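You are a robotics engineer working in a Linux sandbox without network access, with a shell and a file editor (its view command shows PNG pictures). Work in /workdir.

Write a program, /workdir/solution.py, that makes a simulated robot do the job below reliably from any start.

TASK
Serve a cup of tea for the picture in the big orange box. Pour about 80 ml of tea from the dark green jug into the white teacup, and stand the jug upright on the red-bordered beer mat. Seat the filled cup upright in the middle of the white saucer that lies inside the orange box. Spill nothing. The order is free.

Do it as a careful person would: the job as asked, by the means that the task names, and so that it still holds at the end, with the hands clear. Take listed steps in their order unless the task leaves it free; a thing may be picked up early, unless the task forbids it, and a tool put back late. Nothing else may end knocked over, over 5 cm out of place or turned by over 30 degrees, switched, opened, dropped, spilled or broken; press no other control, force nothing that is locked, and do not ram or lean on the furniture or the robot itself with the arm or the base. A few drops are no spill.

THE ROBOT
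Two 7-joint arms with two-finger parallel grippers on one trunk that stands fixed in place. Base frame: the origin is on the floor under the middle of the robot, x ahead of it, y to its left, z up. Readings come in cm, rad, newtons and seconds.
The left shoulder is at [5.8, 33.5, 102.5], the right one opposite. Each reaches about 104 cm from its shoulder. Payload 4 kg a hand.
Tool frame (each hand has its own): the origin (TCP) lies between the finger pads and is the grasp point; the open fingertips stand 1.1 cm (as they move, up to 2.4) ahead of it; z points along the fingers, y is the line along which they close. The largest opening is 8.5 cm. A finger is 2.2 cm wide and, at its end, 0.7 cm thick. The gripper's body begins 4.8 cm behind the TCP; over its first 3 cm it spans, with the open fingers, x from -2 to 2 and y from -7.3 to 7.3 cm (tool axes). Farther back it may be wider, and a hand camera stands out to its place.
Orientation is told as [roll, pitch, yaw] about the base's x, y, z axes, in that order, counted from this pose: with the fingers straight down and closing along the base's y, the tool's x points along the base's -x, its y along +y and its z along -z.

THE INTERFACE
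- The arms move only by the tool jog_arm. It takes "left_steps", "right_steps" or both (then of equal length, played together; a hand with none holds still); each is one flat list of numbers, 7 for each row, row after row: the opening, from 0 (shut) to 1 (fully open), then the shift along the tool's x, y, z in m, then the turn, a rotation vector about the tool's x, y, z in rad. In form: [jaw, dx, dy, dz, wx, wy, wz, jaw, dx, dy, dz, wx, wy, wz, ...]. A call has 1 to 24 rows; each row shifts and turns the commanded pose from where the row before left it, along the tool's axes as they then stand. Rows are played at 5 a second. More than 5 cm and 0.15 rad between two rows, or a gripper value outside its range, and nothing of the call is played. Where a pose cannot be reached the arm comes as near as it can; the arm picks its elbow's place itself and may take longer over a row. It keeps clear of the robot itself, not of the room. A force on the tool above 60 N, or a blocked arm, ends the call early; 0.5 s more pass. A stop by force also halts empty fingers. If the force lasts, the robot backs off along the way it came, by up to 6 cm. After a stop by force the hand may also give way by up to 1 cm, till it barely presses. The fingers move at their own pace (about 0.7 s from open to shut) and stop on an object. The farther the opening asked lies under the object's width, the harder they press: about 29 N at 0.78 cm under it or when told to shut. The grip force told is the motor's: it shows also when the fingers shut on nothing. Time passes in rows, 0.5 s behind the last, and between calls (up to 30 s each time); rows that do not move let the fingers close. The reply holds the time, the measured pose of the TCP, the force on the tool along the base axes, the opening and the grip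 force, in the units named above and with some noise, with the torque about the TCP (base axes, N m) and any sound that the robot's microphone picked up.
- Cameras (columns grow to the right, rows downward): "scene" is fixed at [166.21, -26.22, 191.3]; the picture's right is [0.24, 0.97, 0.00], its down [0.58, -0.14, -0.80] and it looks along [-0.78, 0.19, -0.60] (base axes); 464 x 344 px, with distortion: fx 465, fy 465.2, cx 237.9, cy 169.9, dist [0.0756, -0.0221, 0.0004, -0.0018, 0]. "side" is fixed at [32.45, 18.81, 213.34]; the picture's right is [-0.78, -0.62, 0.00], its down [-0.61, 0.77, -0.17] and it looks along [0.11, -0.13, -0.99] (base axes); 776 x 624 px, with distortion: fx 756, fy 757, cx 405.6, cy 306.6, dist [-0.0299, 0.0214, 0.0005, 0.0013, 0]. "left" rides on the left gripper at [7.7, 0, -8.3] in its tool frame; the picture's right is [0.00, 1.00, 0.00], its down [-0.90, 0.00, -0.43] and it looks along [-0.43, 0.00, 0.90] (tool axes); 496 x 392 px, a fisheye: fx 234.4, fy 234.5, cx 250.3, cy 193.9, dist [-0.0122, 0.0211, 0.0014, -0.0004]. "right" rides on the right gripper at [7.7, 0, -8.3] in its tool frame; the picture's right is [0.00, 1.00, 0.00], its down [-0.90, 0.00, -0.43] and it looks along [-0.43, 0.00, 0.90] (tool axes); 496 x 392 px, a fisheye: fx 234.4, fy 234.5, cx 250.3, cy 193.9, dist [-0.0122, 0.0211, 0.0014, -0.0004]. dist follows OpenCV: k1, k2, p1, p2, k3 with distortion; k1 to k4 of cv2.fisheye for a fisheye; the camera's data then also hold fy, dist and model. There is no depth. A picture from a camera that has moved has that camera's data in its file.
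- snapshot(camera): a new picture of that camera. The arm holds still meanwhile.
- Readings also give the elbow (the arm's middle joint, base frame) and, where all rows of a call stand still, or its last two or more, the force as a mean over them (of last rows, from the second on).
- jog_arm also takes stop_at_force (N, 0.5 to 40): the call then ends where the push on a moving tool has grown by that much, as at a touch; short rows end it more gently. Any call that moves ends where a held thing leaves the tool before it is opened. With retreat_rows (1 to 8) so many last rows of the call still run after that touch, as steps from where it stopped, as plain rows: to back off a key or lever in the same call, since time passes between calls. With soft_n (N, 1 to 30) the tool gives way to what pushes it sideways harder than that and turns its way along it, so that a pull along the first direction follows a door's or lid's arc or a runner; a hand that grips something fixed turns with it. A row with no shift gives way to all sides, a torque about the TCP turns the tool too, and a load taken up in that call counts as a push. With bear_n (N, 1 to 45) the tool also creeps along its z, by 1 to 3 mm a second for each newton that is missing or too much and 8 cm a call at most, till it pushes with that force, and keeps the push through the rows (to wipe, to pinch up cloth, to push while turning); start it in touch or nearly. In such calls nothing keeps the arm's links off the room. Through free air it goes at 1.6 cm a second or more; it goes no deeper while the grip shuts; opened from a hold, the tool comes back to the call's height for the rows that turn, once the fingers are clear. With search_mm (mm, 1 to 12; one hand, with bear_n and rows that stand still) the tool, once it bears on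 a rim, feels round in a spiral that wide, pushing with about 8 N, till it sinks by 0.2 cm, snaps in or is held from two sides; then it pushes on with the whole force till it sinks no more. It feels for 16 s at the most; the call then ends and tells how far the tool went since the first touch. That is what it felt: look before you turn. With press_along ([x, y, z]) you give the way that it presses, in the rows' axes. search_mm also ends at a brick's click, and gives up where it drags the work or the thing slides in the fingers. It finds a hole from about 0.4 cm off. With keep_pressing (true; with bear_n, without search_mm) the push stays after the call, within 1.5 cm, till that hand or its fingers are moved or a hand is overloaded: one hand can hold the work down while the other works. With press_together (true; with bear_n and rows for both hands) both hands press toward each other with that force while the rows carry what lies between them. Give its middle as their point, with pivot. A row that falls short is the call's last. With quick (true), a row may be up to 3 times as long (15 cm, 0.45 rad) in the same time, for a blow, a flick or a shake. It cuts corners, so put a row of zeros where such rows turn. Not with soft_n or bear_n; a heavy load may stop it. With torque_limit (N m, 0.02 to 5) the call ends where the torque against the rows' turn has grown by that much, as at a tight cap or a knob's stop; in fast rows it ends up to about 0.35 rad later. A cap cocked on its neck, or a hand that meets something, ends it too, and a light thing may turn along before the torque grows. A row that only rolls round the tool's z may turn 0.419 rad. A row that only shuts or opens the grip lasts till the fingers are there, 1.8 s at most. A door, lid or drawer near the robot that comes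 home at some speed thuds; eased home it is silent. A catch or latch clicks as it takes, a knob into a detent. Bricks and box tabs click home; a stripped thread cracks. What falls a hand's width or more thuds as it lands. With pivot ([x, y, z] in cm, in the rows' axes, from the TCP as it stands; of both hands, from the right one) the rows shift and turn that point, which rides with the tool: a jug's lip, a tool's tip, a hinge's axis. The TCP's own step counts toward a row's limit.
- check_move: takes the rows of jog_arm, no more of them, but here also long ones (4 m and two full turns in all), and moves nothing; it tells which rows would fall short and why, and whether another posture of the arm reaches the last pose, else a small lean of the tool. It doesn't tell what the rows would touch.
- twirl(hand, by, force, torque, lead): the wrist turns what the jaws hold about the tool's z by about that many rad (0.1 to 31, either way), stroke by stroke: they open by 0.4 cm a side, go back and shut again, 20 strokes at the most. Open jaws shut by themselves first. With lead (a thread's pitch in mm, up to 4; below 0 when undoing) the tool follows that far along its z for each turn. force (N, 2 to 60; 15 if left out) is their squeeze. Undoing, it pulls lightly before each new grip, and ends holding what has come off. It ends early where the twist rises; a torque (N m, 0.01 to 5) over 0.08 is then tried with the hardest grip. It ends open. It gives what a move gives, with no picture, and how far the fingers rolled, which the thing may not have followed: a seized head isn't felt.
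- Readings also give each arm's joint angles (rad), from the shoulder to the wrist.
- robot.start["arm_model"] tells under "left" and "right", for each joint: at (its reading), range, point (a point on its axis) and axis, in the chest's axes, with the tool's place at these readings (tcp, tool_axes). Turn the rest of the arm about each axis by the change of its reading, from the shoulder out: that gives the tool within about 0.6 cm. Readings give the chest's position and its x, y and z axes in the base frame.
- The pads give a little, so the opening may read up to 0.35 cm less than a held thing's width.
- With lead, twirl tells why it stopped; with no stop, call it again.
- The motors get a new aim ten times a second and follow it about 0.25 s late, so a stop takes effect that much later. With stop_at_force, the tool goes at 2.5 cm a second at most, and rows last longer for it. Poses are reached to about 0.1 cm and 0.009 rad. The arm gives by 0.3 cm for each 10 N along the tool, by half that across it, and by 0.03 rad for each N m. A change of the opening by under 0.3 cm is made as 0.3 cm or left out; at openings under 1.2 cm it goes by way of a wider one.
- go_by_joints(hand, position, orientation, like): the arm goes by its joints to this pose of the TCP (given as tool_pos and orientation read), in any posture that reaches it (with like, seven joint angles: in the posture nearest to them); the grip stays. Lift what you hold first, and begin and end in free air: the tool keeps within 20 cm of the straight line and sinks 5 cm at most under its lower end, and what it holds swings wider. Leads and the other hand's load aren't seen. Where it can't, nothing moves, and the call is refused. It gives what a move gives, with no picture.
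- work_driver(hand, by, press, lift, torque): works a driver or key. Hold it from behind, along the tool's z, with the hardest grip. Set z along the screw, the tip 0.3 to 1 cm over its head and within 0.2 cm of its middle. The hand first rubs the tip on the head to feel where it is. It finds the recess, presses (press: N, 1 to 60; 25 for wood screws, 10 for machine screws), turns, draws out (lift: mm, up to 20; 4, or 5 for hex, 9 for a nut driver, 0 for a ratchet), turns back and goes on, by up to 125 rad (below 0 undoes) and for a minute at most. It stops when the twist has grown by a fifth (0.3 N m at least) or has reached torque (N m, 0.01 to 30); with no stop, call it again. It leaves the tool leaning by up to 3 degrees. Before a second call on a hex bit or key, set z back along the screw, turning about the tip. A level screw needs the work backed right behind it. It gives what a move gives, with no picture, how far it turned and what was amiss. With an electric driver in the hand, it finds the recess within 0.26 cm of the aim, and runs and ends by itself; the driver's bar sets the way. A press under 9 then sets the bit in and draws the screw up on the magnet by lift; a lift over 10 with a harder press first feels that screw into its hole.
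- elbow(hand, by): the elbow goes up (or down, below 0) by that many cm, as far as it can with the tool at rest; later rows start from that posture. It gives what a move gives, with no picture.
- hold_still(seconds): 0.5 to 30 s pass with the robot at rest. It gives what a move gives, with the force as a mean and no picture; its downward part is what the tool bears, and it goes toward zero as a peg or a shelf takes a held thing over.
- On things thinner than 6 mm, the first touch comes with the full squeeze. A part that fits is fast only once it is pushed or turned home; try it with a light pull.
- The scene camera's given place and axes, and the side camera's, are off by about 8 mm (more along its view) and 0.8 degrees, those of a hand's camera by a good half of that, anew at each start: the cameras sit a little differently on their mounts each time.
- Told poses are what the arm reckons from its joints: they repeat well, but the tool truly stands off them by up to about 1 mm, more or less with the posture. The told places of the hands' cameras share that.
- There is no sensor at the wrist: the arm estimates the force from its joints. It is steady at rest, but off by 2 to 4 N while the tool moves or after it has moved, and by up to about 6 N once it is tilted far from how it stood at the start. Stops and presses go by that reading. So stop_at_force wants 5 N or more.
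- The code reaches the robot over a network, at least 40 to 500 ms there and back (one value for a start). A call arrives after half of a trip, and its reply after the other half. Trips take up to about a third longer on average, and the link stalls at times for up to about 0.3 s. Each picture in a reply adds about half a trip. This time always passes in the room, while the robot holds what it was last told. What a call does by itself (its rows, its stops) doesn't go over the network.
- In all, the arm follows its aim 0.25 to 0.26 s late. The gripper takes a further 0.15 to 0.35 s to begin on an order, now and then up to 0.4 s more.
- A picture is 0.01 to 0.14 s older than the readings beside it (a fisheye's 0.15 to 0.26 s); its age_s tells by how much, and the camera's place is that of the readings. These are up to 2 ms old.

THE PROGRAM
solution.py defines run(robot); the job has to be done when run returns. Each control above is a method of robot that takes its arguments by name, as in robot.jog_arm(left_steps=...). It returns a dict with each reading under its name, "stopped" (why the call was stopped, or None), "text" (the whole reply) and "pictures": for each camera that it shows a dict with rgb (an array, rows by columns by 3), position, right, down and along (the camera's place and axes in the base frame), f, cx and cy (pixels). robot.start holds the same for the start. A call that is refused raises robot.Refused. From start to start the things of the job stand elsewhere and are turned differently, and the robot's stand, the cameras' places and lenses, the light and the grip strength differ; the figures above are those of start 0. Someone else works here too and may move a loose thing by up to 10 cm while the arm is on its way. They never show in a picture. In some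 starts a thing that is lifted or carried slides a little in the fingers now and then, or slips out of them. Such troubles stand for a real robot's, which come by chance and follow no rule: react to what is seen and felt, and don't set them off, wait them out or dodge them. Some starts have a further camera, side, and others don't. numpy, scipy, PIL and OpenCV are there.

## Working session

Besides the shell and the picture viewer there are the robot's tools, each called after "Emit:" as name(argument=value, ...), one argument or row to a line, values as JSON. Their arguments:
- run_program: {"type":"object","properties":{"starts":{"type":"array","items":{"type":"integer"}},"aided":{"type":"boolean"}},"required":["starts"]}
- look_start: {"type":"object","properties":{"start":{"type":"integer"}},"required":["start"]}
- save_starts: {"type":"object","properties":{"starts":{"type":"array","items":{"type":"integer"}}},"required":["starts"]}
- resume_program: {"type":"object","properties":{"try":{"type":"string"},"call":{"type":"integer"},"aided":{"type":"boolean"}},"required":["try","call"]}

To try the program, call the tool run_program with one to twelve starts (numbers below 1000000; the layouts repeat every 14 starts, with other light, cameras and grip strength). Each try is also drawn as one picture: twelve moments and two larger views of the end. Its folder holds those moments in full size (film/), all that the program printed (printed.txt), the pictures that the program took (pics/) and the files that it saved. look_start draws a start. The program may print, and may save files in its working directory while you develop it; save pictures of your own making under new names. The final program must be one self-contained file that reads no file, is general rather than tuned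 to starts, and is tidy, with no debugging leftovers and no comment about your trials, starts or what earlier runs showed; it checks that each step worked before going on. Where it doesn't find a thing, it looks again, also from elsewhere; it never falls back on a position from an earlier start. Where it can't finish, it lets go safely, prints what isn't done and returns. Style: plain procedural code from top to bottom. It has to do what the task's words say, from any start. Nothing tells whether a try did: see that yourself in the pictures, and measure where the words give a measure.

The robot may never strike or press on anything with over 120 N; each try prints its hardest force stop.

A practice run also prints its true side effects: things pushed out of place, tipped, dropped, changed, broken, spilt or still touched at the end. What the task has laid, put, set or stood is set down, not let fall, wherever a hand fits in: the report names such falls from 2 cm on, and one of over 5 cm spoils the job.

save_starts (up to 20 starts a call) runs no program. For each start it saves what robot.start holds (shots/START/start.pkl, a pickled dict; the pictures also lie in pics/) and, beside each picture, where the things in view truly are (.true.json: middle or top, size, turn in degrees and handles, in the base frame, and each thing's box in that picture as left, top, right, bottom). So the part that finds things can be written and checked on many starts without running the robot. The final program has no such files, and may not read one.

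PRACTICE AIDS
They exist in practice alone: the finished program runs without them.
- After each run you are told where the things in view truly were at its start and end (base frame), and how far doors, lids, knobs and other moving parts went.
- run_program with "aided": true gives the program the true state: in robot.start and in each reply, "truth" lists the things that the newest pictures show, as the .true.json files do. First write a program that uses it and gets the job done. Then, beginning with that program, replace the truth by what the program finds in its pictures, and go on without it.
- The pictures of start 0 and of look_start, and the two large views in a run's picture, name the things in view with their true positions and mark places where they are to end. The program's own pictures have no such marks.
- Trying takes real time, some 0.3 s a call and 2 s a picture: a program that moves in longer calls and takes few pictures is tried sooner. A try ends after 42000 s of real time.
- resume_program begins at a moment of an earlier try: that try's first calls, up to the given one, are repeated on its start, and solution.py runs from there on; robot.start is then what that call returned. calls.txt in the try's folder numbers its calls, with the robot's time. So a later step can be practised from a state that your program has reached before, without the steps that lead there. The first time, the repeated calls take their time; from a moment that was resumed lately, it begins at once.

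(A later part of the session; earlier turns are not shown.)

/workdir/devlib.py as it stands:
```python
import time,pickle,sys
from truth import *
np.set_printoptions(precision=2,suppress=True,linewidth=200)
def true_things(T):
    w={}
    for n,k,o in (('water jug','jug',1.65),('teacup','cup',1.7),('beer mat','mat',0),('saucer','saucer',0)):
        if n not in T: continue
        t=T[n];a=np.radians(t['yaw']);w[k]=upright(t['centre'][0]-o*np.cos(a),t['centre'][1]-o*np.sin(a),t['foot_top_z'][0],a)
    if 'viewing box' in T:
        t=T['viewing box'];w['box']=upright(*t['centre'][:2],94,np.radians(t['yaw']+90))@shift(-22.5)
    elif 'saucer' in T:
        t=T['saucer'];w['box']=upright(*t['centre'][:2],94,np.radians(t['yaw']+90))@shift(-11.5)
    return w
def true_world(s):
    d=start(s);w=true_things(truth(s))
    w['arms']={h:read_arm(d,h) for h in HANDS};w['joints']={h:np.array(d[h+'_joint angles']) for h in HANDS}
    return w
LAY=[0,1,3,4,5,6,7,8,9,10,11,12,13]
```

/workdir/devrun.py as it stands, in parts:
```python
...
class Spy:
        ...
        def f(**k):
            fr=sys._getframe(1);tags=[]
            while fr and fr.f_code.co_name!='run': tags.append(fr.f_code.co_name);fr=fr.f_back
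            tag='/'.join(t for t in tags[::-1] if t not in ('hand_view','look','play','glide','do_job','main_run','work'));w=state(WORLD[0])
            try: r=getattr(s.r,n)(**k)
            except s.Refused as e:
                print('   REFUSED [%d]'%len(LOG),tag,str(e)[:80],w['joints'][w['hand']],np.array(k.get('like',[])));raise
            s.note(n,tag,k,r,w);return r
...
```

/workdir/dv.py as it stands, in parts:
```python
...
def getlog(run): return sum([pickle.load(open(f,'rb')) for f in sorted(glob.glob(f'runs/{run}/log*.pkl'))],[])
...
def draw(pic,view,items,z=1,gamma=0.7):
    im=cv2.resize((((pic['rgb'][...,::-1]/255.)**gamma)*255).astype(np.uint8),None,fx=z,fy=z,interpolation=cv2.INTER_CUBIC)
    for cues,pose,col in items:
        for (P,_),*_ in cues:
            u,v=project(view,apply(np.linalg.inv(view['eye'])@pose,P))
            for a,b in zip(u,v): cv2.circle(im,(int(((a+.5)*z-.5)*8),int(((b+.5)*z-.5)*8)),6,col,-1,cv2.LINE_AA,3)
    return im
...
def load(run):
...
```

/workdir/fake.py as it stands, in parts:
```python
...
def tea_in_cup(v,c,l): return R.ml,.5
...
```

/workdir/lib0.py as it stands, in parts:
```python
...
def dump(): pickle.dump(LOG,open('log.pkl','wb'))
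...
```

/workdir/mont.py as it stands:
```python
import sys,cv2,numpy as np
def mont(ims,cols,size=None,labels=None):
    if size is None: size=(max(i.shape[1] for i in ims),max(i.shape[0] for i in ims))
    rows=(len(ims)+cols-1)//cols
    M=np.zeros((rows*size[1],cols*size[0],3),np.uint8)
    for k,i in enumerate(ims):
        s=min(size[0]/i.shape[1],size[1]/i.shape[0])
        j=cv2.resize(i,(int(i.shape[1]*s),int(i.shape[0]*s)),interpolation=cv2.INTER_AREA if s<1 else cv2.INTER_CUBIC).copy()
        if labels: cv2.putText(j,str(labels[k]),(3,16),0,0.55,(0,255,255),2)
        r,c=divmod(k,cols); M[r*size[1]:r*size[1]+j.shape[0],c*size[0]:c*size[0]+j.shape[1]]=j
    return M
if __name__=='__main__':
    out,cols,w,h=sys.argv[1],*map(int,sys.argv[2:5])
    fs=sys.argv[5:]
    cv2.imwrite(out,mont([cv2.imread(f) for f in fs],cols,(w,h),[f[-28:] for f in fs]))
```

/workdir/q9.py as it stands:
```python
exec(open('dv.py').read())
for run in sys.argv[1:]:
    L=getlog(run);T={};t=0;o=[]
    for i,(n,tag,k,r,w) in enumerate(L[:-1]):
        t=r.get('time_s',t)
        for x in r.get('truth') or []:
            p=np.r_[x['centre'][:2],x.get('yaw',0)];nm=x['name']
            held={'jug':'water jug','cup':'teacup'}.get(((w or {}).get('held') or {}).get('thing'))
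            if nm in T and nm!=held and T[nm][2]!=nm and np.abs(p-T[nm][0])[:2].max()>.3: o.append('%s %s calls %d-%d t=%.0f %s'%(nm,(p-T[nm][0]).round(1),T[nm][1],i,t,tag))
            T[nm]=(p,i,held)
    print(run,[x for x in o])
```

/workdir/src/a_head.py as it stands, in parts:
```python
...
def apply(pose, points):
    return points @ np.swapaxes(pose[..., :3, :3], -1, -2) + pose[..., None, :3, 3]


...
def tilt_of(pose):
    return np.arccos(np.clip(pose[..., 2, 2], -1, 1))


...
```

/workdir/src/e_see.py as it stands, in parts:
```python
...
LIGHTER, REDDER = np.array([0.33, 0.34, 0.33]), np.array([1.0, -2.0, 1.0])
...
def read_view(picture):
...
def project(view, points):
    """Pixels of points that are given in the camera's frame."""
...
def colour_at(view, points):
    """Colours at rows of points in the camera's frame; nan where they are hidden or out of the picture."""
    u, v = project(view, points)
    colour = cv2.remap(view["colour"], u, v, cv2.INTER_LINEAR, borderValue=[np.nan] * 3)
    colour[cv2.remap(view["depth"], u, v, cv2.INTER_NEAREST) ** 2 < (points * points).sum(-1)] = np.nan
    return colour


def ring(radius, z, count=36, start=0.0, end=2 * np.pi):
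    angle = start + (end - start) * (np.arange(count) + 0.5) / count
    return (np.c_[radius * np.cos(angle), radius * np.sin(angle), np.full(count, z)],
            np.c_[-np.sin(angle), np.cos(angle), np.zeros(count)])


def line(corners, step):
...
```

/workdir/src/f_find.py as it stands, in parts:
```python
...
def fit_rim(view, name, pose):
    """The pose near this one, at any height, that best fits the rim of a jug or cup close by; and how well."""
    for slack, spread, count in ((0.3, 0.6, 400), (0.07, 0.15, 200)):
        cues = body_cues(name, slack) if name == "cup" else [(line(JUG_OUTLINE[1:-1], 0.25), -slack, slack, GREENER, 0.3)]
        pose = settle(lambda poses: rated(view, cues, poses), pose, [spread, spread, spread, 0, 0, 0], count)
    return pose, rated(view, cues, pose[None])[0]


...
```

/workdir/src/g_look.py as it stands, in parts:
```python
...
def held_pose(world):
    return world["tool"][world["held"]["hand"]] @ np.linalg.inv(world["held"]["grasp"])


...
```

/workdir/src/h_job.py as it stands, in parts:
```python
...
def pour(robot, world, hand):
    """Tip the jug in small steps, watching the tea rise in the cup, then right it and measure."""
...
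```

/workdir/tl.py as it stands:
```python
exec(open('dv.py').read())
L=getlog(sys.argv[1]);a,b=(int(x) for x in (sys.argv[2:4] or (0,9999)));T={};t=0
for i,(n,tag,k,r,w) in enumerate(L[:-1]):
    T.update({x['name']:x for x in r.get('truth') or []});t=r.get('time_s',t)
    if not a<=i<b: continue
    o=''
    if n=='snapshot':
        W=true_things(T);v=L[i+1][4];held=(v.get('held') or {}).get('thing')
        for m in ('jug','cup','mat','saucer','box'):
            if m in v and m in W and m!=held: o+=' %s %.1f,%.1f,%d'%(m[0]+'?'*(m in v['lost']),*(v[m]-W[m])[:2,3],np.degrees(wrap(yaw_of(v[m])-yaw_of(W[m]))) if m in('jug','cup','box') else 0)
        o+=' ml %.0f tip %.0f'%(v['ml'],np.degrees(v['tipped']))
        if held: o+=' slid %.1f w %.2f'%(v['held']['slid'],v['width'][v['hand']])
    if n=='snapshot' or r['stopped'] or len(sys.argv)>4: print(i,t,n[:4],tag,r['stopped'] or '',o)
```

```bash
cd /workdir; du -sh runs/020* | tr '\n' ' '; export OMP_NUM_THREADS=1; python tl.py 020_start216 0 140 | cut -c1-170
```

```text
116M	runs/020_start210 89M	runs/020_start211 73M	runs/020_start213 75M	runs/020_start214 99M	runs/020_start215 401M	runs/020_start216 395M	runs/020_start217 68M	runs/020_start218 56M	runs/020_start219 123M	runs/020_start220 370M	runs/020_start221 144M	runs/020_start223 1 0.0 snap locate_box   ml 0 tip 0
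2 0.0 snap locate_box   ml 0 tip 0
3 0.0 snap locate_box/fixed_view   ml 0 tip 0
4 0.0 snap locate_box/fixed_view   b 1.4,-0.0,0 ml 0 tip 0
14 30.2 snap survey/look_at/look_round/check_box/fixed_view   b 1.4,0.0,0 ml 0 tip 0
15 30.2 snap survey/look_at/look_round   j 0.2,0.1,0 c -0.5,-0.1,1 m 0.1,0.0,0 b -0.2,0.3,0 ml 0 tip 0
20 46.8 snap survey/look_at/look_round/check_box/fixed_view   j 0.2,0.1,0 c -0.5,-0.1,1 m 0.1,0.0,0 b -0.2,0.3,0 ml 0 tip 0
21 46.8 snap survey/look_at/look_round   j 0.2,0.1,0 c -0.5,-0.1,1 m 0.1,0.0,0 s 0.2,-0.1,0 b -0.2,0.3,0 ml 0 tip 0
32 72.3 snap pick/look_round/check_box/fixed_view   j 0.2,0.1,0 c -0.5,-0.1,1 m 0.1,0.0,0 s 0.2,-0.1,0 b -0.2,0.3,0 ml 0 tip 0
33 72.3 snap pick/look_round   j -0.1,-0.1,-1 c -0.5,-0.1,1 m -0.2,0.0,0 s 0.2,-0.1,0 b -0.2,0.3,0 ml 0 tip 0
36 77.4 snap pick   j 0.0,-0.0,-1 c -0.5,-0.1,1 m -0.1,0.1,0 s 0.2,-0.1,0 b -0.2,0.3,0 ml 0 tip 0
39 83.0 snap pick   c -0.5,-0.1,1 m -0.1,0.2,0 s 0.2,-0.1,0 b -0.2,0.3,0 ml 0 tip 0 slid 0.0 w 6.60
41 84.5 snap carry/look_round/check_box/fixed_view   c -0.5,-0.1,1 m -0.1,0.2,0 s 0.2,-0.1,0 b -0.2,0.3,0 ml 0 tip 0 slid 0.0 w 6.60
42 84.5 snap carry/look_round   c -0.5,-0.1,1 m -0.1,0.1,0 s 0.2,-0.1,0 b -0.2,0.3,0 ml 0 tip 0 slid 0.0 w 6.60
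44 87.0 snap carry/look_round/check_box/fixed_view   c -0.5,-0.1,1 m -0.1,0.1,0 s 0.2,-0.1,0 b -0.2,0.3,0 ml 0 tip 0 slid 0.0 w 6.60
45 87.0 snap carry/look_round   c -0.5,-0.1,1 m -0.1,0.1,0 s 0.2,-0.1,0 b -0.2,0.3,0 ml 0 tip 0 slid 0.0 w 6.60
47 89.8 snap carry/look_round/check_box/fixed_view   c -0.5,-0.1,1 m -0.1,0.1,0 s 0.2,-0.1,0 b -0.2,0.3,0 ml 0 tip 0 slid 0.0 w 6.60
48 89.8 snap carry/look_round   c -0.5,-0.1,1 m -0.1,0.1,0 s 0.2,-0.1,0 b -0.2,0.3,0 ml 0 tip 0 slid 0.0 w 6.60
50 92.8 snap carry/look_round/check_box/fixed_view   c -0.5,-0.1,1 m -0.1,0.1,0 s 0.2,-0.1,0 b -0.2,0.3,0 ml 0 tip 0 slid 0.0 w 6.60
51 92.8 snap carry/look_round   c -0.5,-0.1,1 m -0.1,0.1,0 s 0.2,-0.1,0 b -0.2,0.3,0 ml 0 tip 0 slid 0.0 w 6.60
53 95.7 snap carry/look_round/check_box/fixed_view   c -0.5,-0.1,1 m -0.1,0.1,0 s 0.2,-0.1,0 b -0.2,0.3,0 ml 0 tip 0 slid 0.0 w 6.60
54 95.7 snap carry/look_round   c -0.2,0.4,1 m -0.1,0.1,0 s 0.2,-0.1,0 b -0.2,0.3,0 ml 0 tip 0 slid 0.0 w 6.60
56 98.6 snap carry/look_round/check_box/fixed_view   c -0.2,0.4,1 m -0.1,0.1,0 s 0.2,-0.1,0 b -0.2,0.3,0 ml 0 tip 0 slid 0.0 w 6.60
57 98.6 snap carry/look_round   c -0.1,0.3,1 m -0.1,0.1,0 s 0.2,-0.1,0 b -0.2,0.3,0 ml 0 tip 0 slid 0.0 w 6.60
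59 101.2 snap carry/look_round/check_box/fixed_view   c -0.1,0.3,1 m -0.1,0.1,0 s 0.2,-0.1,0 b -0.2,0.3,0 ml 0 tip 0 slid 0.0 w 6.60
60 101.2 snap carry/look_round   c -0.1,0.2,3 m -0.1,0.1,0 s 0.2,-0.1,0 b -0.2,0.3,0 ml 0 tip 0 slid 0.0 w 6.60
62 103.8 snap carry/look_round/check_box/fixed_view   c -0.1,0.2,3 m -0.1,0.1,0 s 0.2,-0.1,0 b -0.2,0.3,0 ml 0 tip 0 slid 0.0 w 6.60
63 103.8 snap carry/look_round   c 0.0,0.1,0 m -0.1,0.1,0 s 0.2,-0.1,0 b -0.2,0.3,0 ml 0 tip 0 slid 0.0 w 6.60
66 108.3 snap pour   c -0.0,0.1,0 m -0.1,0.1,0 s 0.2,-0.1,0 b -0.2,0.3,0 ml 0 tip 32 slid 0.0 w 6.60
69 113.9 snap pour   c 0.0,0.1,0 m -0.1,0.1,0 s 0.2,-0.1,0 b -0.2,0.3,0 ml 0 tip 40 slid 0.0 w 6.60
72 119.4 snap pour   c -0.0,0.2,0 m -0.1,0.1,0 s 0.2,-0.1,0 b -0.2,0.3,0 ml 0 tip 47 slid 0.0 w 6.60
75 125.0 snap pour   c 0.0,0.2,0 m -0.1,0.1,0 s 0.2,-0.1,0 b -0.2,0.3,0 ml 0 tip 55 slid 0.0 w 6.60
78 130.5 snap pour   c 0.1,0.2,0 m -0.1,0.1,0 s 0.2,-0.1,0 b -0.2,0.3,0 ml 0 tip 62 slid 0.0 w 6.60
81 136.0 snap pour   c 0.1,0.2,0 m -0.1,0.1,0 s 0.2,-0.1,0 b -0.2,0.3,0 ml 28 tip 70 slid 0.0 w 6.60
84 141.6 snap pour   c 0.2,0.3,0 m -0.1,0.1,0 s 0.2,-0.1,0 b -0.2,0.3,0 ml 59 tip 73 slid 0.0 w 6.60
87 146.0 snap pour   c 0.2,0.4,0 m -0.1,0.1,0 s 0.2,-0.1,0 b -0.2,0.3,0 ml 70 tip 74 slid 0.0 w 6.60
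90 150.2 snap pour   c 0.2,0.4,0 m -0.1,0.1,0 s 0.2,-0.1,0 b -0.2,0.3,0 ml 79 tip 74 slid 0.0 w 6.60
94 159.8 snap pour   c -0.0,0.1,0 m -0.1,0.1,0 s 0.2,-0.1,0 b -0.2,0.3,0 ml 66 tip 74 slid 0.0 w 6.60
98 168.9 snap pour   c 0.2,0.3,0 m -0.1,0.1,0 s 0.2,-0.1,0 b -0.2,0.3,0 ml 75 tip 74 slid 0.0 w 6.60
102 178.0 snap pour   c -0.0,0.1,0 m -0.1,0.1,0 s 0.2,-0.1,0 b -0.2,0.3,0 ml 65 tip 74 slid 0.0 w 6.60
106 187.1 snap pour   c 0.1,0.3,0 m -0.1,0.1,0 s 0.2,-0.1,0 b -0.2,0.3,0 ml 75 tip 74 slid 0.0 w 6.60
110 196.3 snap pour   c -0.0,0.1,0 m -0.1,0.1,0 s 0.2,-0.1,0 b -0.2,0.3,0 ml 66 tip 74 slid 0.0 w 6.60
114 205.4 snap pour   c 0.2,0.4,0 m -0.1,0.1,0 s 0.2,-0.1,0 b -0.2,0.3,0 ml 75 tip 74 slid 0.0 w 6.60
118 214.6 snap pour   c -0.0,0.1,0 m -0.1,0.1,0 s 0.2,-0.1,0 b -0.2,0.3,0 ml 66 tip 74 slid 0.0 w 6.60
122 223.6 snap pour   c 0.3,0.3,0 m -0.1,0.1,0 s 0.2,-0.1,0 b -0.2,0.3,0 ml 75 tip 74 slid 0.0 w 6.60
126 232.8 snap pour   c -0.0,0.1,0 m -0.1,0.1,0 s 0.2,-0.1,0 b -0.2,0.3,0 ml 66 tip 74 slid 0.0 w 6.60
130 241.8 snap pour   c 0.2,0.3,0 m -0.1,0.1,0 s 0.2,-0.1,0 b -0.2,0.3,0 ml 75 tip 74 slid 0.0 w 6.60
134 250.9 snap pour   c -0.0,0.1,0 m -0.1,0.1,0 s 0.2,-0.1,0 b -0.2,0.3,0 ml 66 tip 74 slid 0.0 w 6.60
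138 259.9 snap pour   c 0.1,0.3,0 m -0.1,0.1,0 s 0.2,-0.1,0 b -0.2,0.3,0 ml 75 tip 74 slid 0.0 w 6.60
```

```bash
cd /workdir && ls runs/020_start216 | head -40 | tr '\n' ' '; du -sh runs/020_start216/*/ ; df -h . | tail -1; export OMP_NUM_THREADS=1; cat > t2.py <<'E'
# pour timeline: t2.py RUNS
exec(open('dv.py').read())
for run in sys.argv[1:]:
    L=getlog(run);o=[]
    for i,(n,tag,k,r,w) in enumerate(L[:-1]):
        if n=='snapshot' and tag=='pour':
            v=L[i+1][4];P=v['tool'][v['hand']]@np.linalg.inv(v['held']['grasp']) if v['held'] else np.eye(4)
            o.append('%d:%.0f°%.0f'%(i,np.degrees(tilt_of(P)),v['ml']))
    print(run[4:],' '.join(o[:24]),'...',' '.join(o[24:][-3:]))
E
python t2.py $(ls runs | grep ^020)
```

```text
calls.txt film film.png log00.pkl log01.pkl log02.pkl log03.pkl log04.pkl log05.pkl log06.pkl log07.pkl log08.pkl log09.pkl log10.pkl log11.pkl log12.pkl log13.pkl log14.pkl log15.pkl log16.pkl log17.pkl log18.pkl pics printed.txt solution.py 2.2M	runs/020_start216/film/
119M	runs/020_start216/pics/
/dev/vda        252G  4.8G   77G   6% /
start210 167:25°0 170:33°0 173:40°0 176:47°0 179:55°0 182:62°0 185:70°58 188:73°69 191:74°73 194:75°82 198:0°74 ... 
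start211 141:25°0 144:32°0 147:40°0 150:48°0 153:55°0 156:62°35 159:70°65 162:71°74 166:0°74 ... 
start213 67:25°0 70:33°0 73:40°0 76:47°0 79:55°24 82:62°69 85:63°74 89:0°77 ... 
start214 100:25°29 103:32°59 106:36°71 109:36°74 112:0°74 ... 
start215 59:25°0 62:32°0 65:40°0 68:47°0 71:55°0 74:62°0 77:70°52 80:74°67 83:76°82 87:0°82 ... 
start216 66:25°0 69:32°0 72:40°0 75:47°0 78:55°0 81:62°28 84:70°59 87:73°70 90:74°79 94:0°66 98:68°75 102:0°65 106:68°75 110:0°66 114:68°75 118:0°66 122:68°75 126:0°66 130:68°75 134:0°66 138:68°75 142:0°66 146:68°74 150:0°66 ... 1726:0°66 1730:68°75 1734:0°75
start217 69:25°0 72:33°0 75:40°0 78:47°0 81:55°0 84:62°0 87:70°59 90:73°74 94:0°66 98:67°70 101:74°77 105:0°65 109:68°73 113:0°68 117:68°73 121:0°67 125:68°72 128:75°76 132:1°70 136:69°75 140:0°71 144:69°75 148:0°70 152:69°75 ... 1563:0°73 1567:69°74 1571:0°74
start218 62:25°0 65:32°0 68:40°0 71:48°0 74:55°0 77:62°41 80:69°66 83:70°74 87:0°82 ... 
start219  ... 
start220 66:25°0 69:33°0 72:40°0 75:47°0 78:55°0 81:62°0 179:56°22 182:70°62 185:72°72 188:73°75 192:0°74 ... 
start221 76:25°0 79:32°0 82:40°0 85:47°0 88:55°0 91:62°43 94:68°77 98:0°72 102:62°78 106:0°72 110:62°77 114:0°72 118:62°77 122:0°72 126:63°76 130:0°72 134:62°76 138:0°72 142:62°77 146:0°72 150:62°76 154:0°71 158:62°77 162:0°71 ... 1478:0°72 1482:62°79 1486:0°73
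start223 118:25°0 121:32°0 124:40°0 127:47°0 130:55°0 133:62°0 136:70°51 139:74°64 142:77°74 146:0°74 ... 
```

```bash
cd /workdir && cat e7.py; cat lv.py; export OMP_NUM_THREADS=1; python q9.py $(ls runs | grep ^020) | cut -c1-400
```

```text
def run(robot):
    w={'joints':{},'tool':{},'width':{},'jaw':dict.fromkeys(HANDS,SHUT)};h='right'
    take_in(w,robot.hold_still(seconds=0.5));print(w['joints'][h],w['width'][h])
    glide(robot,w,h,[shift(z=12)@w['tool'][h]])
    T=w['tool'][h];f=T[:3,2]*[1,1,0];f/=np.linalg.norm(f)
    s=-1 if w['joints'][h][6]<0 else 1
    for sg in (s,-s):
        play(robot,w,h,[w['tool'][h]@spin(2,sg*0.1)]);q=w['joints'][h][6];play(robot,w,h,[T])
        if abs(q)<abs(w['joints'][h][6]): break
    play(robot,w,h,[T@spin(2,sg*a) for a in np.linspace(0,2.9,30)])
    a=w['tool'][h];play(robot,w,h,[a@spin(1,x) for x in np.linspace(0,0.35,8)])
    r=robot.hold_still(seconds=8);print(robot.snapshot(camera=h)['truth'])
exec(open('dv.py').read())
ims=[]
for run in sys.argv[1:]:
  S=[x for x in load(run) if x[1]=='pour'][:15]
  for i,tag,v,p,w,a,W in S:
        ml,pl=tea_in_cup(v,a['cup']);P,_=fit_rim(v,'cup',a['cup'])
        L=np.linalg.inv(P)@v['eye'];a0=np.arctan2(-L[1,3],-L[0,3])
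        z=np.arange(7,-0.01,-0.04);ph=a0+np.linspace(-1.5,1.5,100);r=np.interp(z,[0.9,6.2],[3.55,3.7])
        X=np.stack(np.broadcast_arrays(r[:,None]*np.cos(ph),r[:,None]*np.sin(ph),z[:,None]),-1)
        col=np.exp(colour_at(v,apply(np.linalg.inv(v['eye'])@P,X)))-10
        im=(np.clip(np.nan_to_num(col)/np.nanpercentile(col,98),0,1)**0.7*255).astype(np.uint8)[...,::-1]
        im=cv2.resize(im,None,fx=1.05,fy=1.5)
        for k in range(8): cv2.line(im,(0,int((7-k)*37.5)),(8,int((7-k)*37.5)),(0,255,0),1)
        y=int((7-(ml/40+.5))*37.5);cv2.line(im,(85,y),(105,y),(255,255,0),1)
        cv2.putText(im,'%d t%d'%(i,np.degrees(tilt_of(held_pose(w)))),(2,14),0,.45,(0,255,255),1);cv2.putText(im,'%d %.2f'%(ml,pl),(2,30),0,.45,(0,255,255),1);ims.append(im)
  ims+=[np.zeros_like(im)]*(15-len(S))
cv2.imwrite('my/a.png',mont(ims,15))
020_start210 []
020_start211 ['water jug [-0.4  0.2 -1. ] calls 102-103 t=211 pick/set_jaw']
020_start213 []
020_start214 []
020_start215 []
020_start216 []
020_start217 []
020_start218 []
020_start219 []
020_start220 ['teacup [-0.3 -0.4 -4. ] calls 60-61 t=117 carry']
020_start221 []
020_start223 []
```

```bash
cd /workdir && for r in 216 217 221; do (cd runs/020_start$r; n=$(ls log*.pkl | wc -l); mkdir -p /tmp/keep$r; ls log*.pkl | head -n -2 | tail -n +3 | xargs rm; rm -rf pics); done; export OMP_NUM_THREADS=1; python t2.py $(ls runs | grep ^017) 2>&1 | cut -c1-200; cat > lv.py <<'E'
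exec(open('dv.py').read())
ims=[];N=5
for run in sys.argv[1:]:
  S=[x for x in load(run) if x[1]=='pour'];k=next(j for j,x in enumerate(S) if tilt_of(held_pose(x[4]))<.1);S=S[max(k-N+2,0):k+2]
  for i,tag,v,p,w,a,W in S:
        ml,pl=tea_in_cup(v,a['cup'],10);P,_=fit_rim(v,'cup',a['cup'])
        L=np.linalg.inv(P)@v['eye'];a0=np.arctan2(-L[1,3],-L[0,3])
        z=np.arange(7,-0.01,-0.04);ph=a0+np.linspace(-1.5,1.5,100);r=np.interp(z,[0.9,6.2],[3.55,3.7])
        X=np.stack(np.broadcast_arrays(r[:,None]*np.cos(ph),r[:,None]*np.sin(ph),z[:,None]),-1)
        col=np.exp(colour_at(v,apply(np.linalg.inv(v['eye'])@P,X)))-10
        im=(np.clip(np.nan_to_num(col)/np.nanpercentile(col,98),0,1)**0.7*255).astype(np.uint8)[...,::-1]
        im=cv2.resize(im,None,fx=1.4,fy=1.5)
        for k in range(8): cv2.line(im,(0,int((7-k)*37.5)),(8,int((7-k)*37.5)),(0,255,0),1)
        y=int((7-(ml/40+.47))*37.5);cv2.line(im,(120,y),(140,y),(255,255,0),1)
        cv2.putText(im,'%s t%d'%(run[9:],np.degrees(tilt_of(held_pose(w)))),(2,14),0,.45,(0,255,255),1);cv2.putText(im,'%d %.2f'%(ml,pl),(2,30),0,.45,(0,255,255),1);ims.append(im)
        print(run[9:],i,'tilt %.0f ml %.0f'%(np.degrees(tilt_of(held_pose(w))),ml),'fit-true',(P-W['cup'])[:3,3],'eye r,z %.1f %.1f'%(np.hypot(*L[:2,3]),L[2,3]))
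  ims+=[np.zeros_like(im)]*(N-len(S))
cv2.imwrite('my/a.png',mont(ims,2*N))
E
python lv.py 020_start216 020_start217 020_start221 020_start218 020_start210 020_start214
```

```text
start0  ... 
start1 77:25°0 80:30°0 83:35°0 86:39°0 89:45°0 ... 
start10  ... 
start11 48:25°0 51:30°0 54:35°0 57:40°0 60:44°0 63:50°0 66:54°22 69:59°48 72:64°71 75:66°77 79:0°82 ... 
start13  ... 
start19 43:25°0 46:30°0 49:35°0 52:40°0 55:44°0 58:49°0 61:54°0 64:59°35 67:64°64 70:67°74 73:68°87 77:0°87 ... 
start26 99:25°0 102:30°0 105:35°0 108:39°0 111:44°0 114:50°0 117:54°0 120:59°27 123:64°54 126:69°66 129:72°75 132:73°84 136:0°89 ... 
start3 47:25°0 50:30°0 53:35°0 56:40°0 59:45°0 62:49°0 65:54°0 68:59°31 71:64°63 74:68°74 77:69°84 81:0°84 ... 
start4 79:25°0 82:30°21 85:35°41 88:40°60 91:44°76 94:45°81 97:0°81 ... 
start6 65:25°0 68:30°0 71:35°0 74:40°0 77:44°0 80:49°0 83:54°0 86:59°0 89:64°39 92:69°61 95:73°71 98:74°78 102:0°83 ... 
start8 45:25°0 48:30°0 51:35°0 54:40°0 57:45°0 60:49°0 63:54°0 66:59°38 69:64°59 72:68°82 76:0°91 ... 
start9 79:25°0 82:30°0 85:35°0 88:39°0 91:45°0 94:50°0 97:54°0 100:59°0 103:64°34 106:69°52 109:74°66 112:76°75 115:78°78 119:0°79 ... 
216 84 tilt 70 ml 59 fit-true [ 0.2   0.38 -0.08] eye r,z 5.7 12.9
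216 87 tilt 73 ml 70 fit-true [ 0.21  0.39 -0.01] eye r,z 6.0 12.3
216 90 tilt 74 ml 79 fit-true [0.17 0.38 0.02] eye r,z 6.0 12.2
216 94 tilt 0 ml 66 fit-true [-0.08  0.04 -0.17] eye r,z 7.4 18.3
216 98 tilt 68 ml 75 fit-true [ 0.21  0.38 -0.07] eye r,z 5.6 13.1
217 84 tilt 62 ml 16 fit-true [ 0.42  0.13 -0.04] eye r,z 4.5 14.2
217 87 tilt 70 ml 59 fit-true [0.46 0.17 0.02] eye r,z 5.3 13.1
217 90 tilt 73 ml 74 fit-true [ 0.44  0.18 -0.  ] eye r,z 5.6 12.7
217 94 tilt 0 ml 66 fit-true [0.18 0.   0.04] eye r,z 7.8 17.7
217 98 tilt 67 ml 70 fit-true [ 0.44  0.14 -0.05] eye r,z 5.1 13.5
221 88 tilt 55 ml 13 fit-true [ 0.04 -0.09  0.05] eye r,z 4.1 15.1
221 91 tilt 62 ml 43 fit-true [ 0.1  -0.07  0.03] eye r,z 4.9 14.0
221 94 tilt 68 ml 77 fit-true [ 0.1  -0.04  0.02] eye r,z 5.5 13.3
221 98 tilt 0 ml 72 fit-true [-0.06 -0.07  0.23] eye r,z 7.3 17.8
221 102 tilt 62 ml 78 fit-true [ 0.07 -0.06  0.03] eye r,z 4.9 14.1
218 77 tilt 62 ml 41 fit-true [-0.39 -0.09 -0.1 ] eye r,z 4.7 15.6
218 80 tilt 69 ml 67 fit-true [-0.44 -0.07 -0.11] eye r,z 5.5 14.7
218 83 tilt 70 ml 74 fit-true [-0.45 -0.09 -0.13] eye r,z 5.6 14.6
218 87 tilt 0 ml 82 fit-true [ 0.   -0.11 -0.23] eye r,z 9.0 18.7
210 188 tilt 73 ml 69 fit-true [0.28 0.19 0.06] eye r,z 5.6 12.6
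210 191 tilt 74 ml 72 fit-true [0.27 0.2  0.06] eye r,z 5.8 12.4
210 194 tilt 75 ml 82 fit-true [0.26 0.17 0.08] eye r,z 5.8 12.3
210 198 tilt 0 ml 74 fit-true [ 0.08 -0.05  0.02] eye r,z 7.6 17.7
214 103 tilt 32 ml 10 fit-true [ 0.   -0.04 -0.01] eye r,z 0.6 18.4
214 106 tilt 36 ml 10 fit-true [ 0.02 -0.01  0.01] eye r,z 1.2 18.1
214 109 tilt 36 ml 11 fit-true [-0.   -0.01  0.01] eye r,z 1.3 18.1
214 112 tilt 0 ml 43 fit-true [ 0.   -0.08  0.21] eye r,z 8.1 18.2
```

View /workdir/my/a.png

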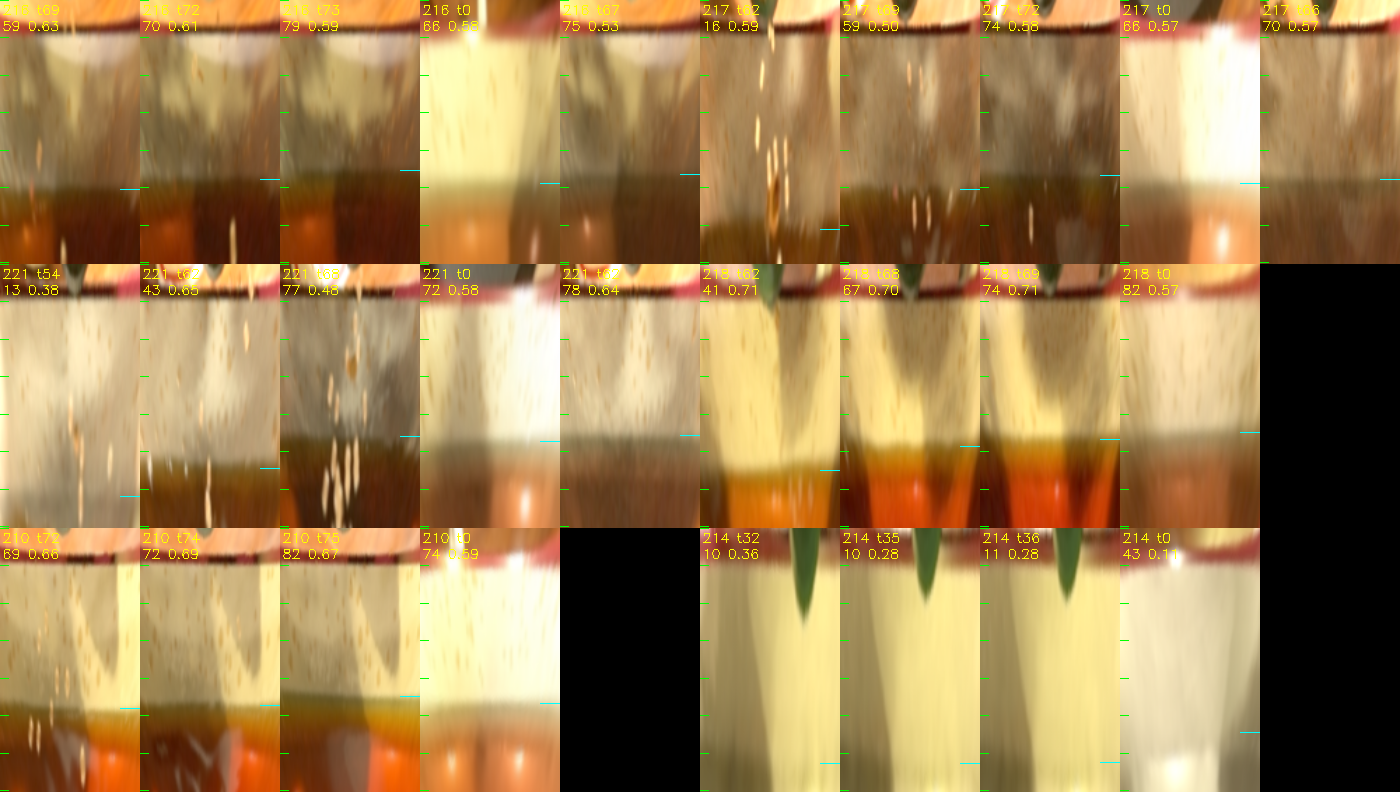

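```bash
cd /workdir; export OMP_NUM_THREADS=1; cat > l2.py <<'E'
# cache pour views
exec(open('dv.py').read())
import os
D=pickle.load(open('/tmp/pour.pkl','rb')) if os.path.exists('/tmp/pour.pkl') else {}
for run in sys.argv[1:]:
  try: S=[x for x in load(run) if x[1].startswith('pour') and x[2]['fisheye']][:20]
  except Exception as e: print(run,e);continue
  D[run]=[dict(i=i,rgb=p['rgb'],pic={k:x for k,x in p.items() if k!='rgb'},eye=v['eye'],cup=a['cup'],true=W.get('cup'),tilt=np.degrees(tilt_of(held_pose(w))),jug=held_pose(w),tool=w['tool'][w['hand']],ml=a['ml']) for i,tag,v,p,w,a,W in S]
pickle.dump(D,open('/tmp/pour.pkl','wb'));print({k:len(v) for k,v in D.items()})
E
python l2.py $(ls runs | grep -E '^(017|020)'); cat > l3.py <<'E'
exec(open('dv.py').read())
D=pickle.load(open('/tmp/pour.pkl','rb'));ims=[]
for a in sys.argv[1:]:
    run,ks=a.split(':');run=[r for r in D if r.endswith('start'+run)][0]
    for k in ks.split(','):
        x=[x for x in D[run] if x['i']==int(k)][0];v=dict(read_view(dict(x['pic'],rgb=x['rgb'])),eye=x['eye']);P,_=fit_rim(v,'cup',x['cup'])
        im=draw(x,v,[([(ring(3.9,6.05,30),)],P,(0,255,0)),([(ring(3.9,6.05,30),)],x['true'],(255,0,0))],2,.7)
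        u,w=project(v,apply(np.linalg.inv(v['eye'])@P,np.array([[0,0,5.]])));u,w=int(u[0]*2),int(w[0]*2)
        im=np.pad(im,((300,300),(300,300),(0,0)))[w+60:w+540,u+60:u+540].copy();cv2.putText(im,'%s %s t%.0f'%(run[9:],k,x['tilt']),(2,20),0,.7,(0,255,255),2);ims.append(im)
cv2.imwrite('my/a.png',mont(ims,3))
E
python l3.py 216:98,94 214:100 218:83,87 221:98
```

```text
{'017_start0': 0, '017_start1': 5, '017_start10': 0, '017_start11': 11, '017_start13': 0, '017_start19': 12, '017_start26': 13, '017_start3': 12, '017_start4': 7, '017_start6': 13, '017_start8': 11, '017_start9': 14, '020_start210': 11, '020_start211': 9, '020_start213': 8, '020_start214': 5, '020_start215': 10, '020_start216': 20, '020_start217': 20, '020_start218': 9, '020_start219': 0, '020_start220': 11, '020_start221': 20, '020_start223': 10}
```

View /workdir/my/a.png

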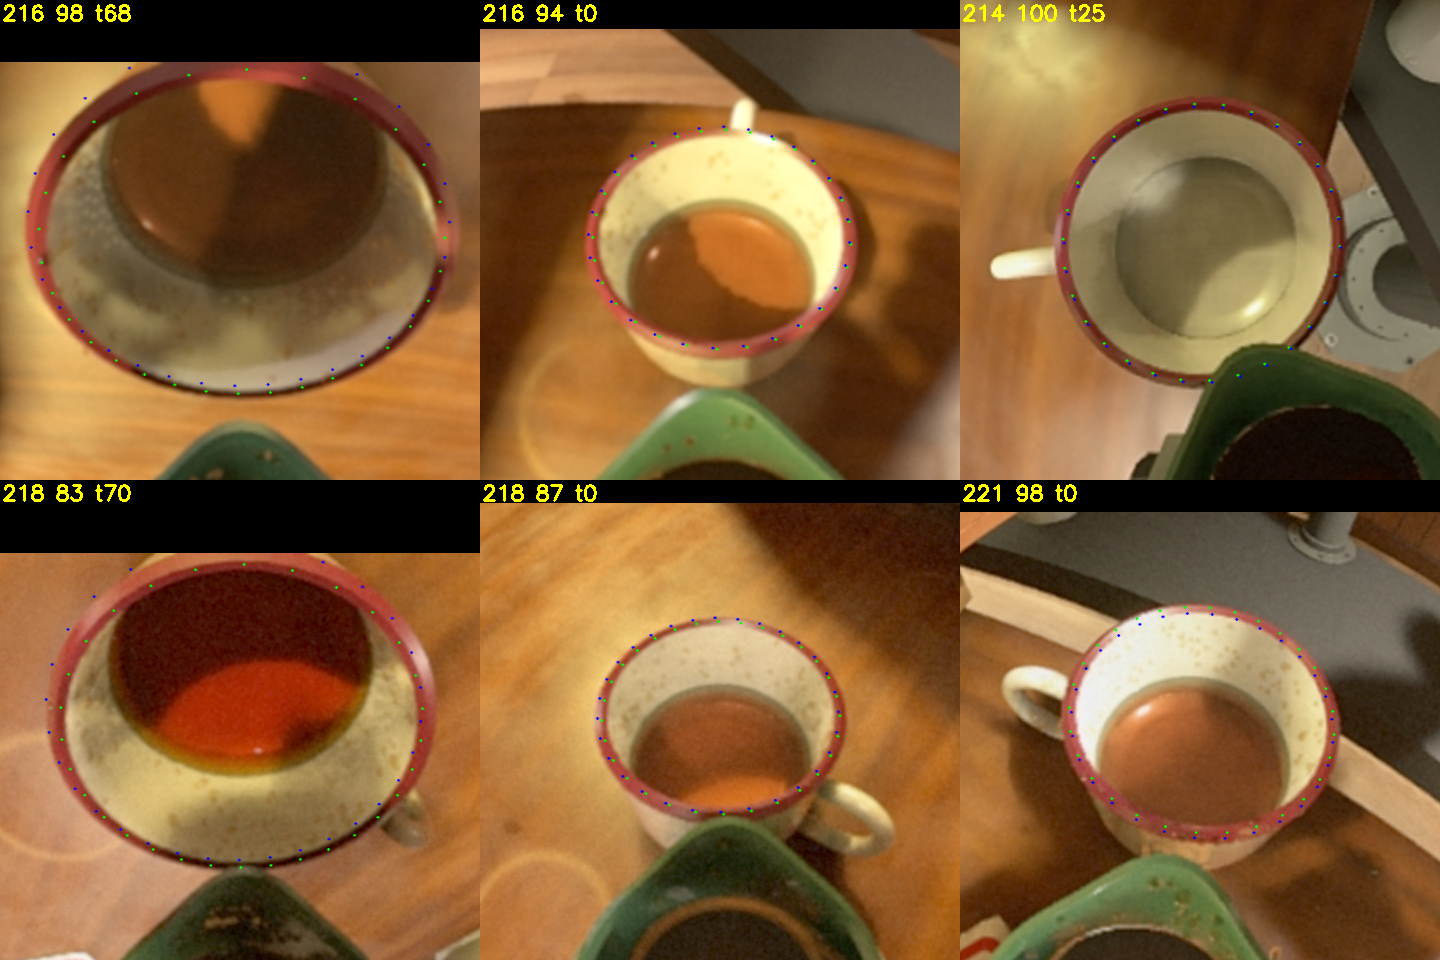

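```bash
cd /workdir && export OMP_NUM_THREADS=1; cat > l4.py <<'E'
exec(open('dv.py').read())
D=pickle.load(open('/tmp/pour.pkl','rb'));ims=[]
for a in sys.argv[1:]:
    run,ks=a.split(':');run=[r for r in D if r.endswith('start'+run)][0]
    im=np.full((300,700,3),255,np.uint8)
    for z in np.arange(1,7.1,.5): cv2.line(im,(int((z-1)*115),0),(int((z-1)*115),300),(220,220,220),1);cv2.putText(im,'%.1f'%z,(int((z-1)*115),296),0,.35,(0,0,0),1)
    for j,k in enumerate(ks.split(',')):
        x=[x for x in D[run] if x['i']==int(k)][0];v=dict(read_view(dict(x['pic'],rgb=x['rgb'])),eye=x['eye']);P,_=fit_rim(v,'cup',x['cup'])
        v['colour']=x['rgb'].astype(np.float32)
        L=np.linalg.inv(P)@v['eye'];a0=np.arctan2(-L[1,3],-L[0,3]);z=np.arange(1,7,0.02);ph=a0+np.linspace(-.9,.9,60);r=np.interp(z,[0.9,6.2],[3.55,3.7])
        X=np.stack(np.broadcast_arrays(r[:,None]*np.cos(ph),r[:,None]*np.sin(ph),z[:,None]),-1)
        c=np.nanmean(colour_at(v,apply(np.linalg.inv(v['eye'])@P,X)),1);c=np.nan_to_num(c/c[100:200].mean(0))
        col=[(0,0,255),(255,0,0),(0,160,0)][j]
        for ch,t in((1,2),(2,1)): cv2.polylines(im,[np.int32(np.c_[(z-1)*115,290-c[:,ch]*230])],0,col,t)
        cv2.putText(im,'%s %s t%.0f'%(run[9:],k,x['tilt']),(2,16+16*j),0,.5,col,1)
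    ims.append(im)
cv2.imwrite('my/a.png',mont(ims,2))
E
python l4.py 216:90,94,98 217:90,94,98 221:94,98,102 218:83,87 210:194,198 213:85,89
```

```text
(no output)
```

View /workdir/my/a.png

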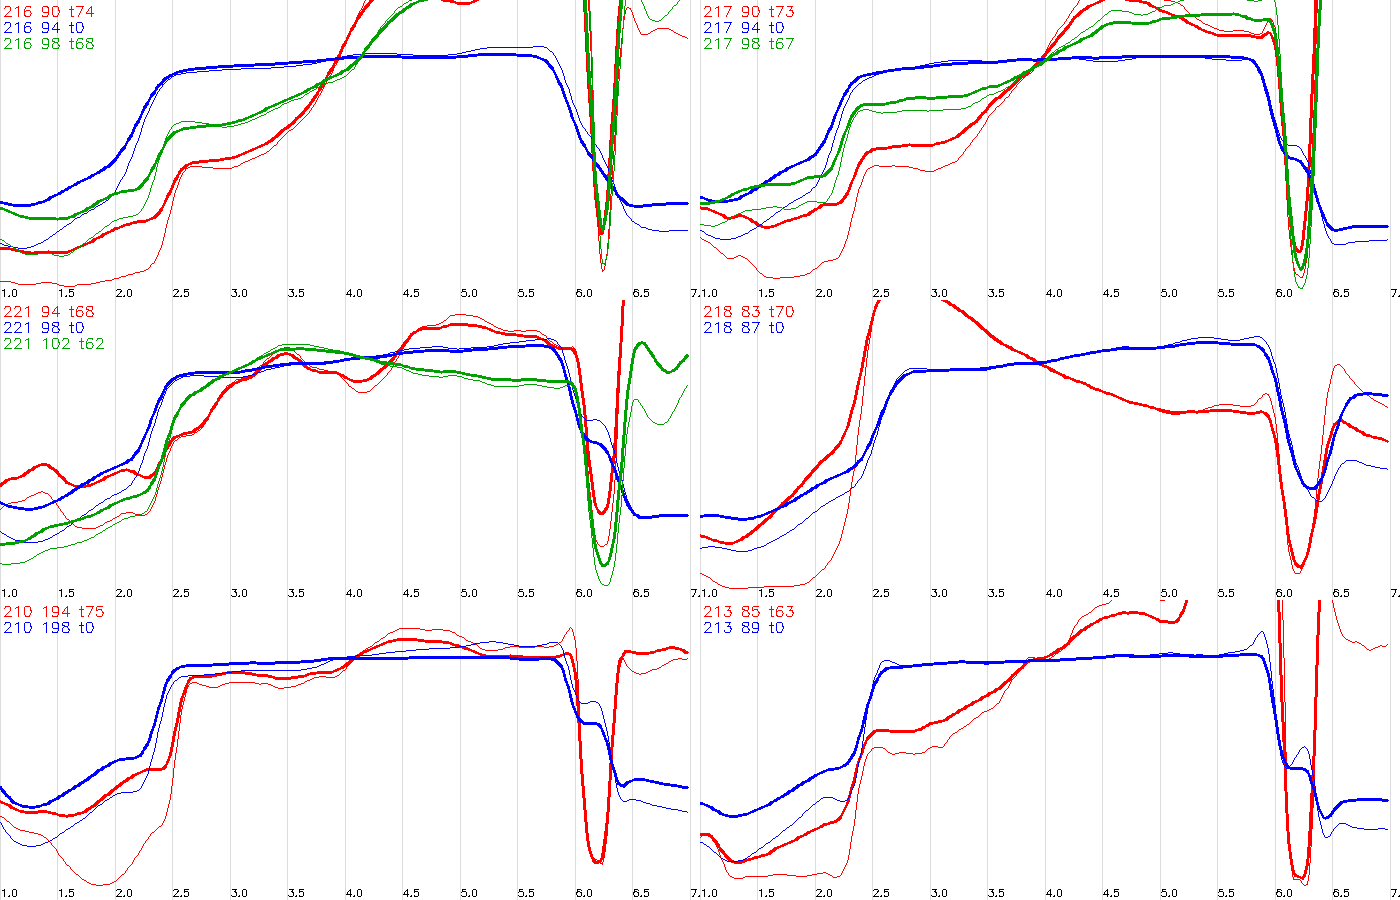

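```bash
cd /workdir && export OMP_NUM_THREADS=1; cat > l5.py <<'E'
exec(open('dv.py').read())
D=pickle.load(open('/tmp/pour.pkl','rb'))
def tea2(view, cup):
    cup, _ = fit_rim(view, "cup", cup)
    x, y = (np.linalg.inv(cup) @ view["eye"])[:2, 3]
    arc = ring(1.0, 0.0, 40, np.arctan2(-y, -x) - 0.9, np.arctan2(-y, -x) + 0.9)[0]
    heights = np.arange(-1.5, 6.6, 0.02)
    wall = arc * (3.53 + 0.028 * heights[:, None, None]) + heights[:, None, None] * [0, 0, 1]
    colour = colour_at(view, apply(np.linalg.inv(view["eye"]) @ cup, wall))
    red = colour[...,0]-colour[...,1]; blue=colour[...,0]-colour[...,2]
    up=(heights>4)&(heights<5.6);low=heights<0.3
    tint = np.median(red[low]) - np.median(red[up]); tb=np.median(blue[low]) - np.median(blue[up])
    light = np.exp(colour@LIGHTER)
    step = np.gradient(cv2.GaussianBlur(light, (1, 0), 0, sigmaY=3), axis=0)
    above=np.roll(cv2.GaussianBlur(light, (1, 0), 0, sigmaY=5),-12,0)
    rel=np.median(step/above,1)*12
    ok=(heights>0.7)&(heights<5.2)
    k=np.argmax(rel*ok)
    fine=np.argmax((step/above[k]).mean(1)*(abs(heights-heights[k])<.3))
    lg=np.exp(colour[...,1]);sg=np.gradient(cv2.GaussianBlur(lg, (1, 0), 0, sigmaY=3), axis=0)/lg[heights>5.5][0]
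    rim=heights[np.argmin(sg.mean(1)*(heights>5.6))]
    return (heights[fine]+6.05-rim-.47)*40,rel[k],tint,tb,rim
for run,S in D.items():
    o=[]
    for x in S[:14]:
        if 20<x['tilt']<45 and x is not S[0] and not run.endswith('4'): continue
        v=dict(read_view(dict(x['pic'],rgb=x['rgb'])),eye=x['eye']);m,p,t,tb,rim=tea2(v,x['cup'])
        o.append('%.0f°%.0f(%.0f|%.0f,%.0f|%.0f)'%(x['tilt'],m,p*100,t*100,tb*100,(rim-6.05)*100))
    if S: print(run[9:],' '.join(o))
E
python l5.py
```

```text
1 25°24(4|-1,0|-17)
11 25°17(8|5,-1|-23) 50°20(9|15,34|1) 54°26(31|49,140|3) 59°54(41|76,127|3) 64°75(41|79,102|-3) 66°81(42|78,87|-5) 0°86(27|66,96|-7)
19 25°26(4|-1,-2|-17) 49°22(9|3,4|-5) 54°22(17|30,99|-13) 59°40(32|59,103|1) 64°68(33|84,110|1) 67°76(36|84,99|1) 68°87(39|86,111|1) 0°85(26|75,136|-7)
26 25°18(10|-2,-1|3) 50°42(3|-5,-13|-1) 54°36(3|5,15|-7) 59°34(33|45,224|-1) 64°57(39|87,193|-1) 69°70(44|123,200|-3) 72°78(51|137,164|-3) 73°86(41|72,123|-5) 0°90(28|60,89|1)
3 25°22(6|-0,9|-15) 49°18(13|1,3|5) 54°18(18|27,30|5) 59°37(28|46,26|3) 64°65(30|51,16|3) 68°74(29|55,22|3) 69°84(33|61,33|3) 0°78(27|67,134|-7)
4 25°30(6|-1,-3|3) 30°24(12|-2,-2|5) 35°20(8|-0,-6|-1) 40°20(5|-0,-6|-7) 44°22(3|1,-6|-1) 45°22(4|1,-4|1) 0°51(2|-0,6|1)
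6 25°14(9|-3,-4|-3) 49°52(2|-0,-5|-7) 54°38(3|6,12|-9) 59°23(26|39,135|-5) 64°45(27|79,178|-3) 69°66(37|105,178|-1) 73°75(41|129,174|-3) 74°81(43|139,167|-3) 0°85(26|63,111|-1)
8 25°25(3|-5,-7|-1) 49°66(2|0,-5|-11) 54°20(9|33,137|-3) 59°46(30|82,205|-3) 64°66(34|117,197|-7) 68°86(36|141,180|-7) 0°90(22|71,138|5)
9 25°17(7|-1,-3|-7) 50°19(10|3,3|1) 54°18(8|2,3|5) 59°18(8|26,84|5) 64°42(18|52,78|3) 69°54(38|59,54|3) 74°67(33|45,25|3) 76°75(34|37,3|3) 78°81(32|27,-13|1) 0°81(25|46,45|-3)
210 25°29(1|0,7|-23) 47°22(14|3,5|-13) 55°17(11|4,11|-3) 62°23(32|44,132|1) 70°60(40|82,122|1) 73°70(43|82,116|-1) 74°74(45|94,127|-1) 75°83(46|89,130|-1) 0°80(29|77,136|-11)
211 25°24(3|-1,1|-13) 48°18(8|1,5|-3) 55°18(7|-1,3|1) 62°36(33|48,93|3) 70°64(41|76,84|3) 71°75(33|74,80|1) 0°79(30|62,106|-9)
213 25°21(6|10,17|-25) 47°14(14|6,11|5) 55°30(27|49,23|3) 62°69(33|67,37|1) 63°74(38|71,38|1) 0°81(33|68,134|-7)
214 25°30(9|-2,-3|3) 32°15(9|2,3|1) 36°16(4|0,-5|-5) 36°15(4|-0,-5|-3) 0°43(2|-3,-2|-1)
215 25°24(7|-1,2|-11) 47°16(9|-0,-1|-13) 55°18(10|1,5|-11) 62°23(27|38,125|-3) 70°58(33|77,110|-5) 74°70(36|96,124|-3) 76°83(37|86,126|-1) 0°83(24|73,133|-7)
216 25°24(1|-0,-0|-31) 47°19(8|2,10|9) 55°194(8|7,14|7) 62°30(26|44,85|5) 70°59(34|71,63|5) 73°69(34|77,61|5) 74°78(33|86,74|5) 0°73(23|69,135|-9) 68°74(25|42,53|5) 0°73(23|70,135|-11) 68°74(25|42,55|5) 0°73(24|68,134|-9)
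217 25°15(14|11,23|-9) 47°15(9|-1,-3|-17) 55°18(11|5,8|5) 62°18(23|38,81|5) 70°61(29|53,74|1) 73°74(31|59,82|1) 0°71(26|70,123|-9) 67°70(28|30,44|3) 74°77(33|60,89|3) 0°74(24|69,136|-13) 68°72(27|32,44|3) 0°74(26|69,123|-9)
218 25°18(4|-2,-7|-3) 48°34(1|-3,-11|-7) 55°35(2|25,100|-5) 62°45(37|78,190|-1) 69°70(39|118,177|-1) 70°77(40|130,171|1) 0°83(25|64,115|1)
220 25°21(5|1,4|-23) 47°15(10|-3,-4|-3) 55°13(11|3,13|3) 62°28(29|43,93|1) 56°26(23|15,26|-1) 70°63(38|66,94|1) 72°74(37|63,87|1) 73°76(36|76,101|1) 0°78(25|66,118|-5)
221 25°35(1|-0,3|-17) 47°18(12|4,9|9) 55°15(11|21,54|3) 62°48(38|60,104|3) 68°76(34|55,77|5) 0°78(25|63,108|-9) 62°77(34|41,60|5) 0°78(26|63,108|-9) 62°77(34|39,58|3) 0°78(27|63,108|-9) 62°77(33|40,60|5) 0°78(27|62,104|-11)
223 25°18(5|-1,-3|-3) 47°35(4|-2,-8|1) 55°26(4|-4,-7|1) 62°19(24|39,131|1) 70°53(49|69,53|-1) 74°66(41|74,36|-3) 77°75(47|62,19|-3) 0°81(28|63,115|-1)
```

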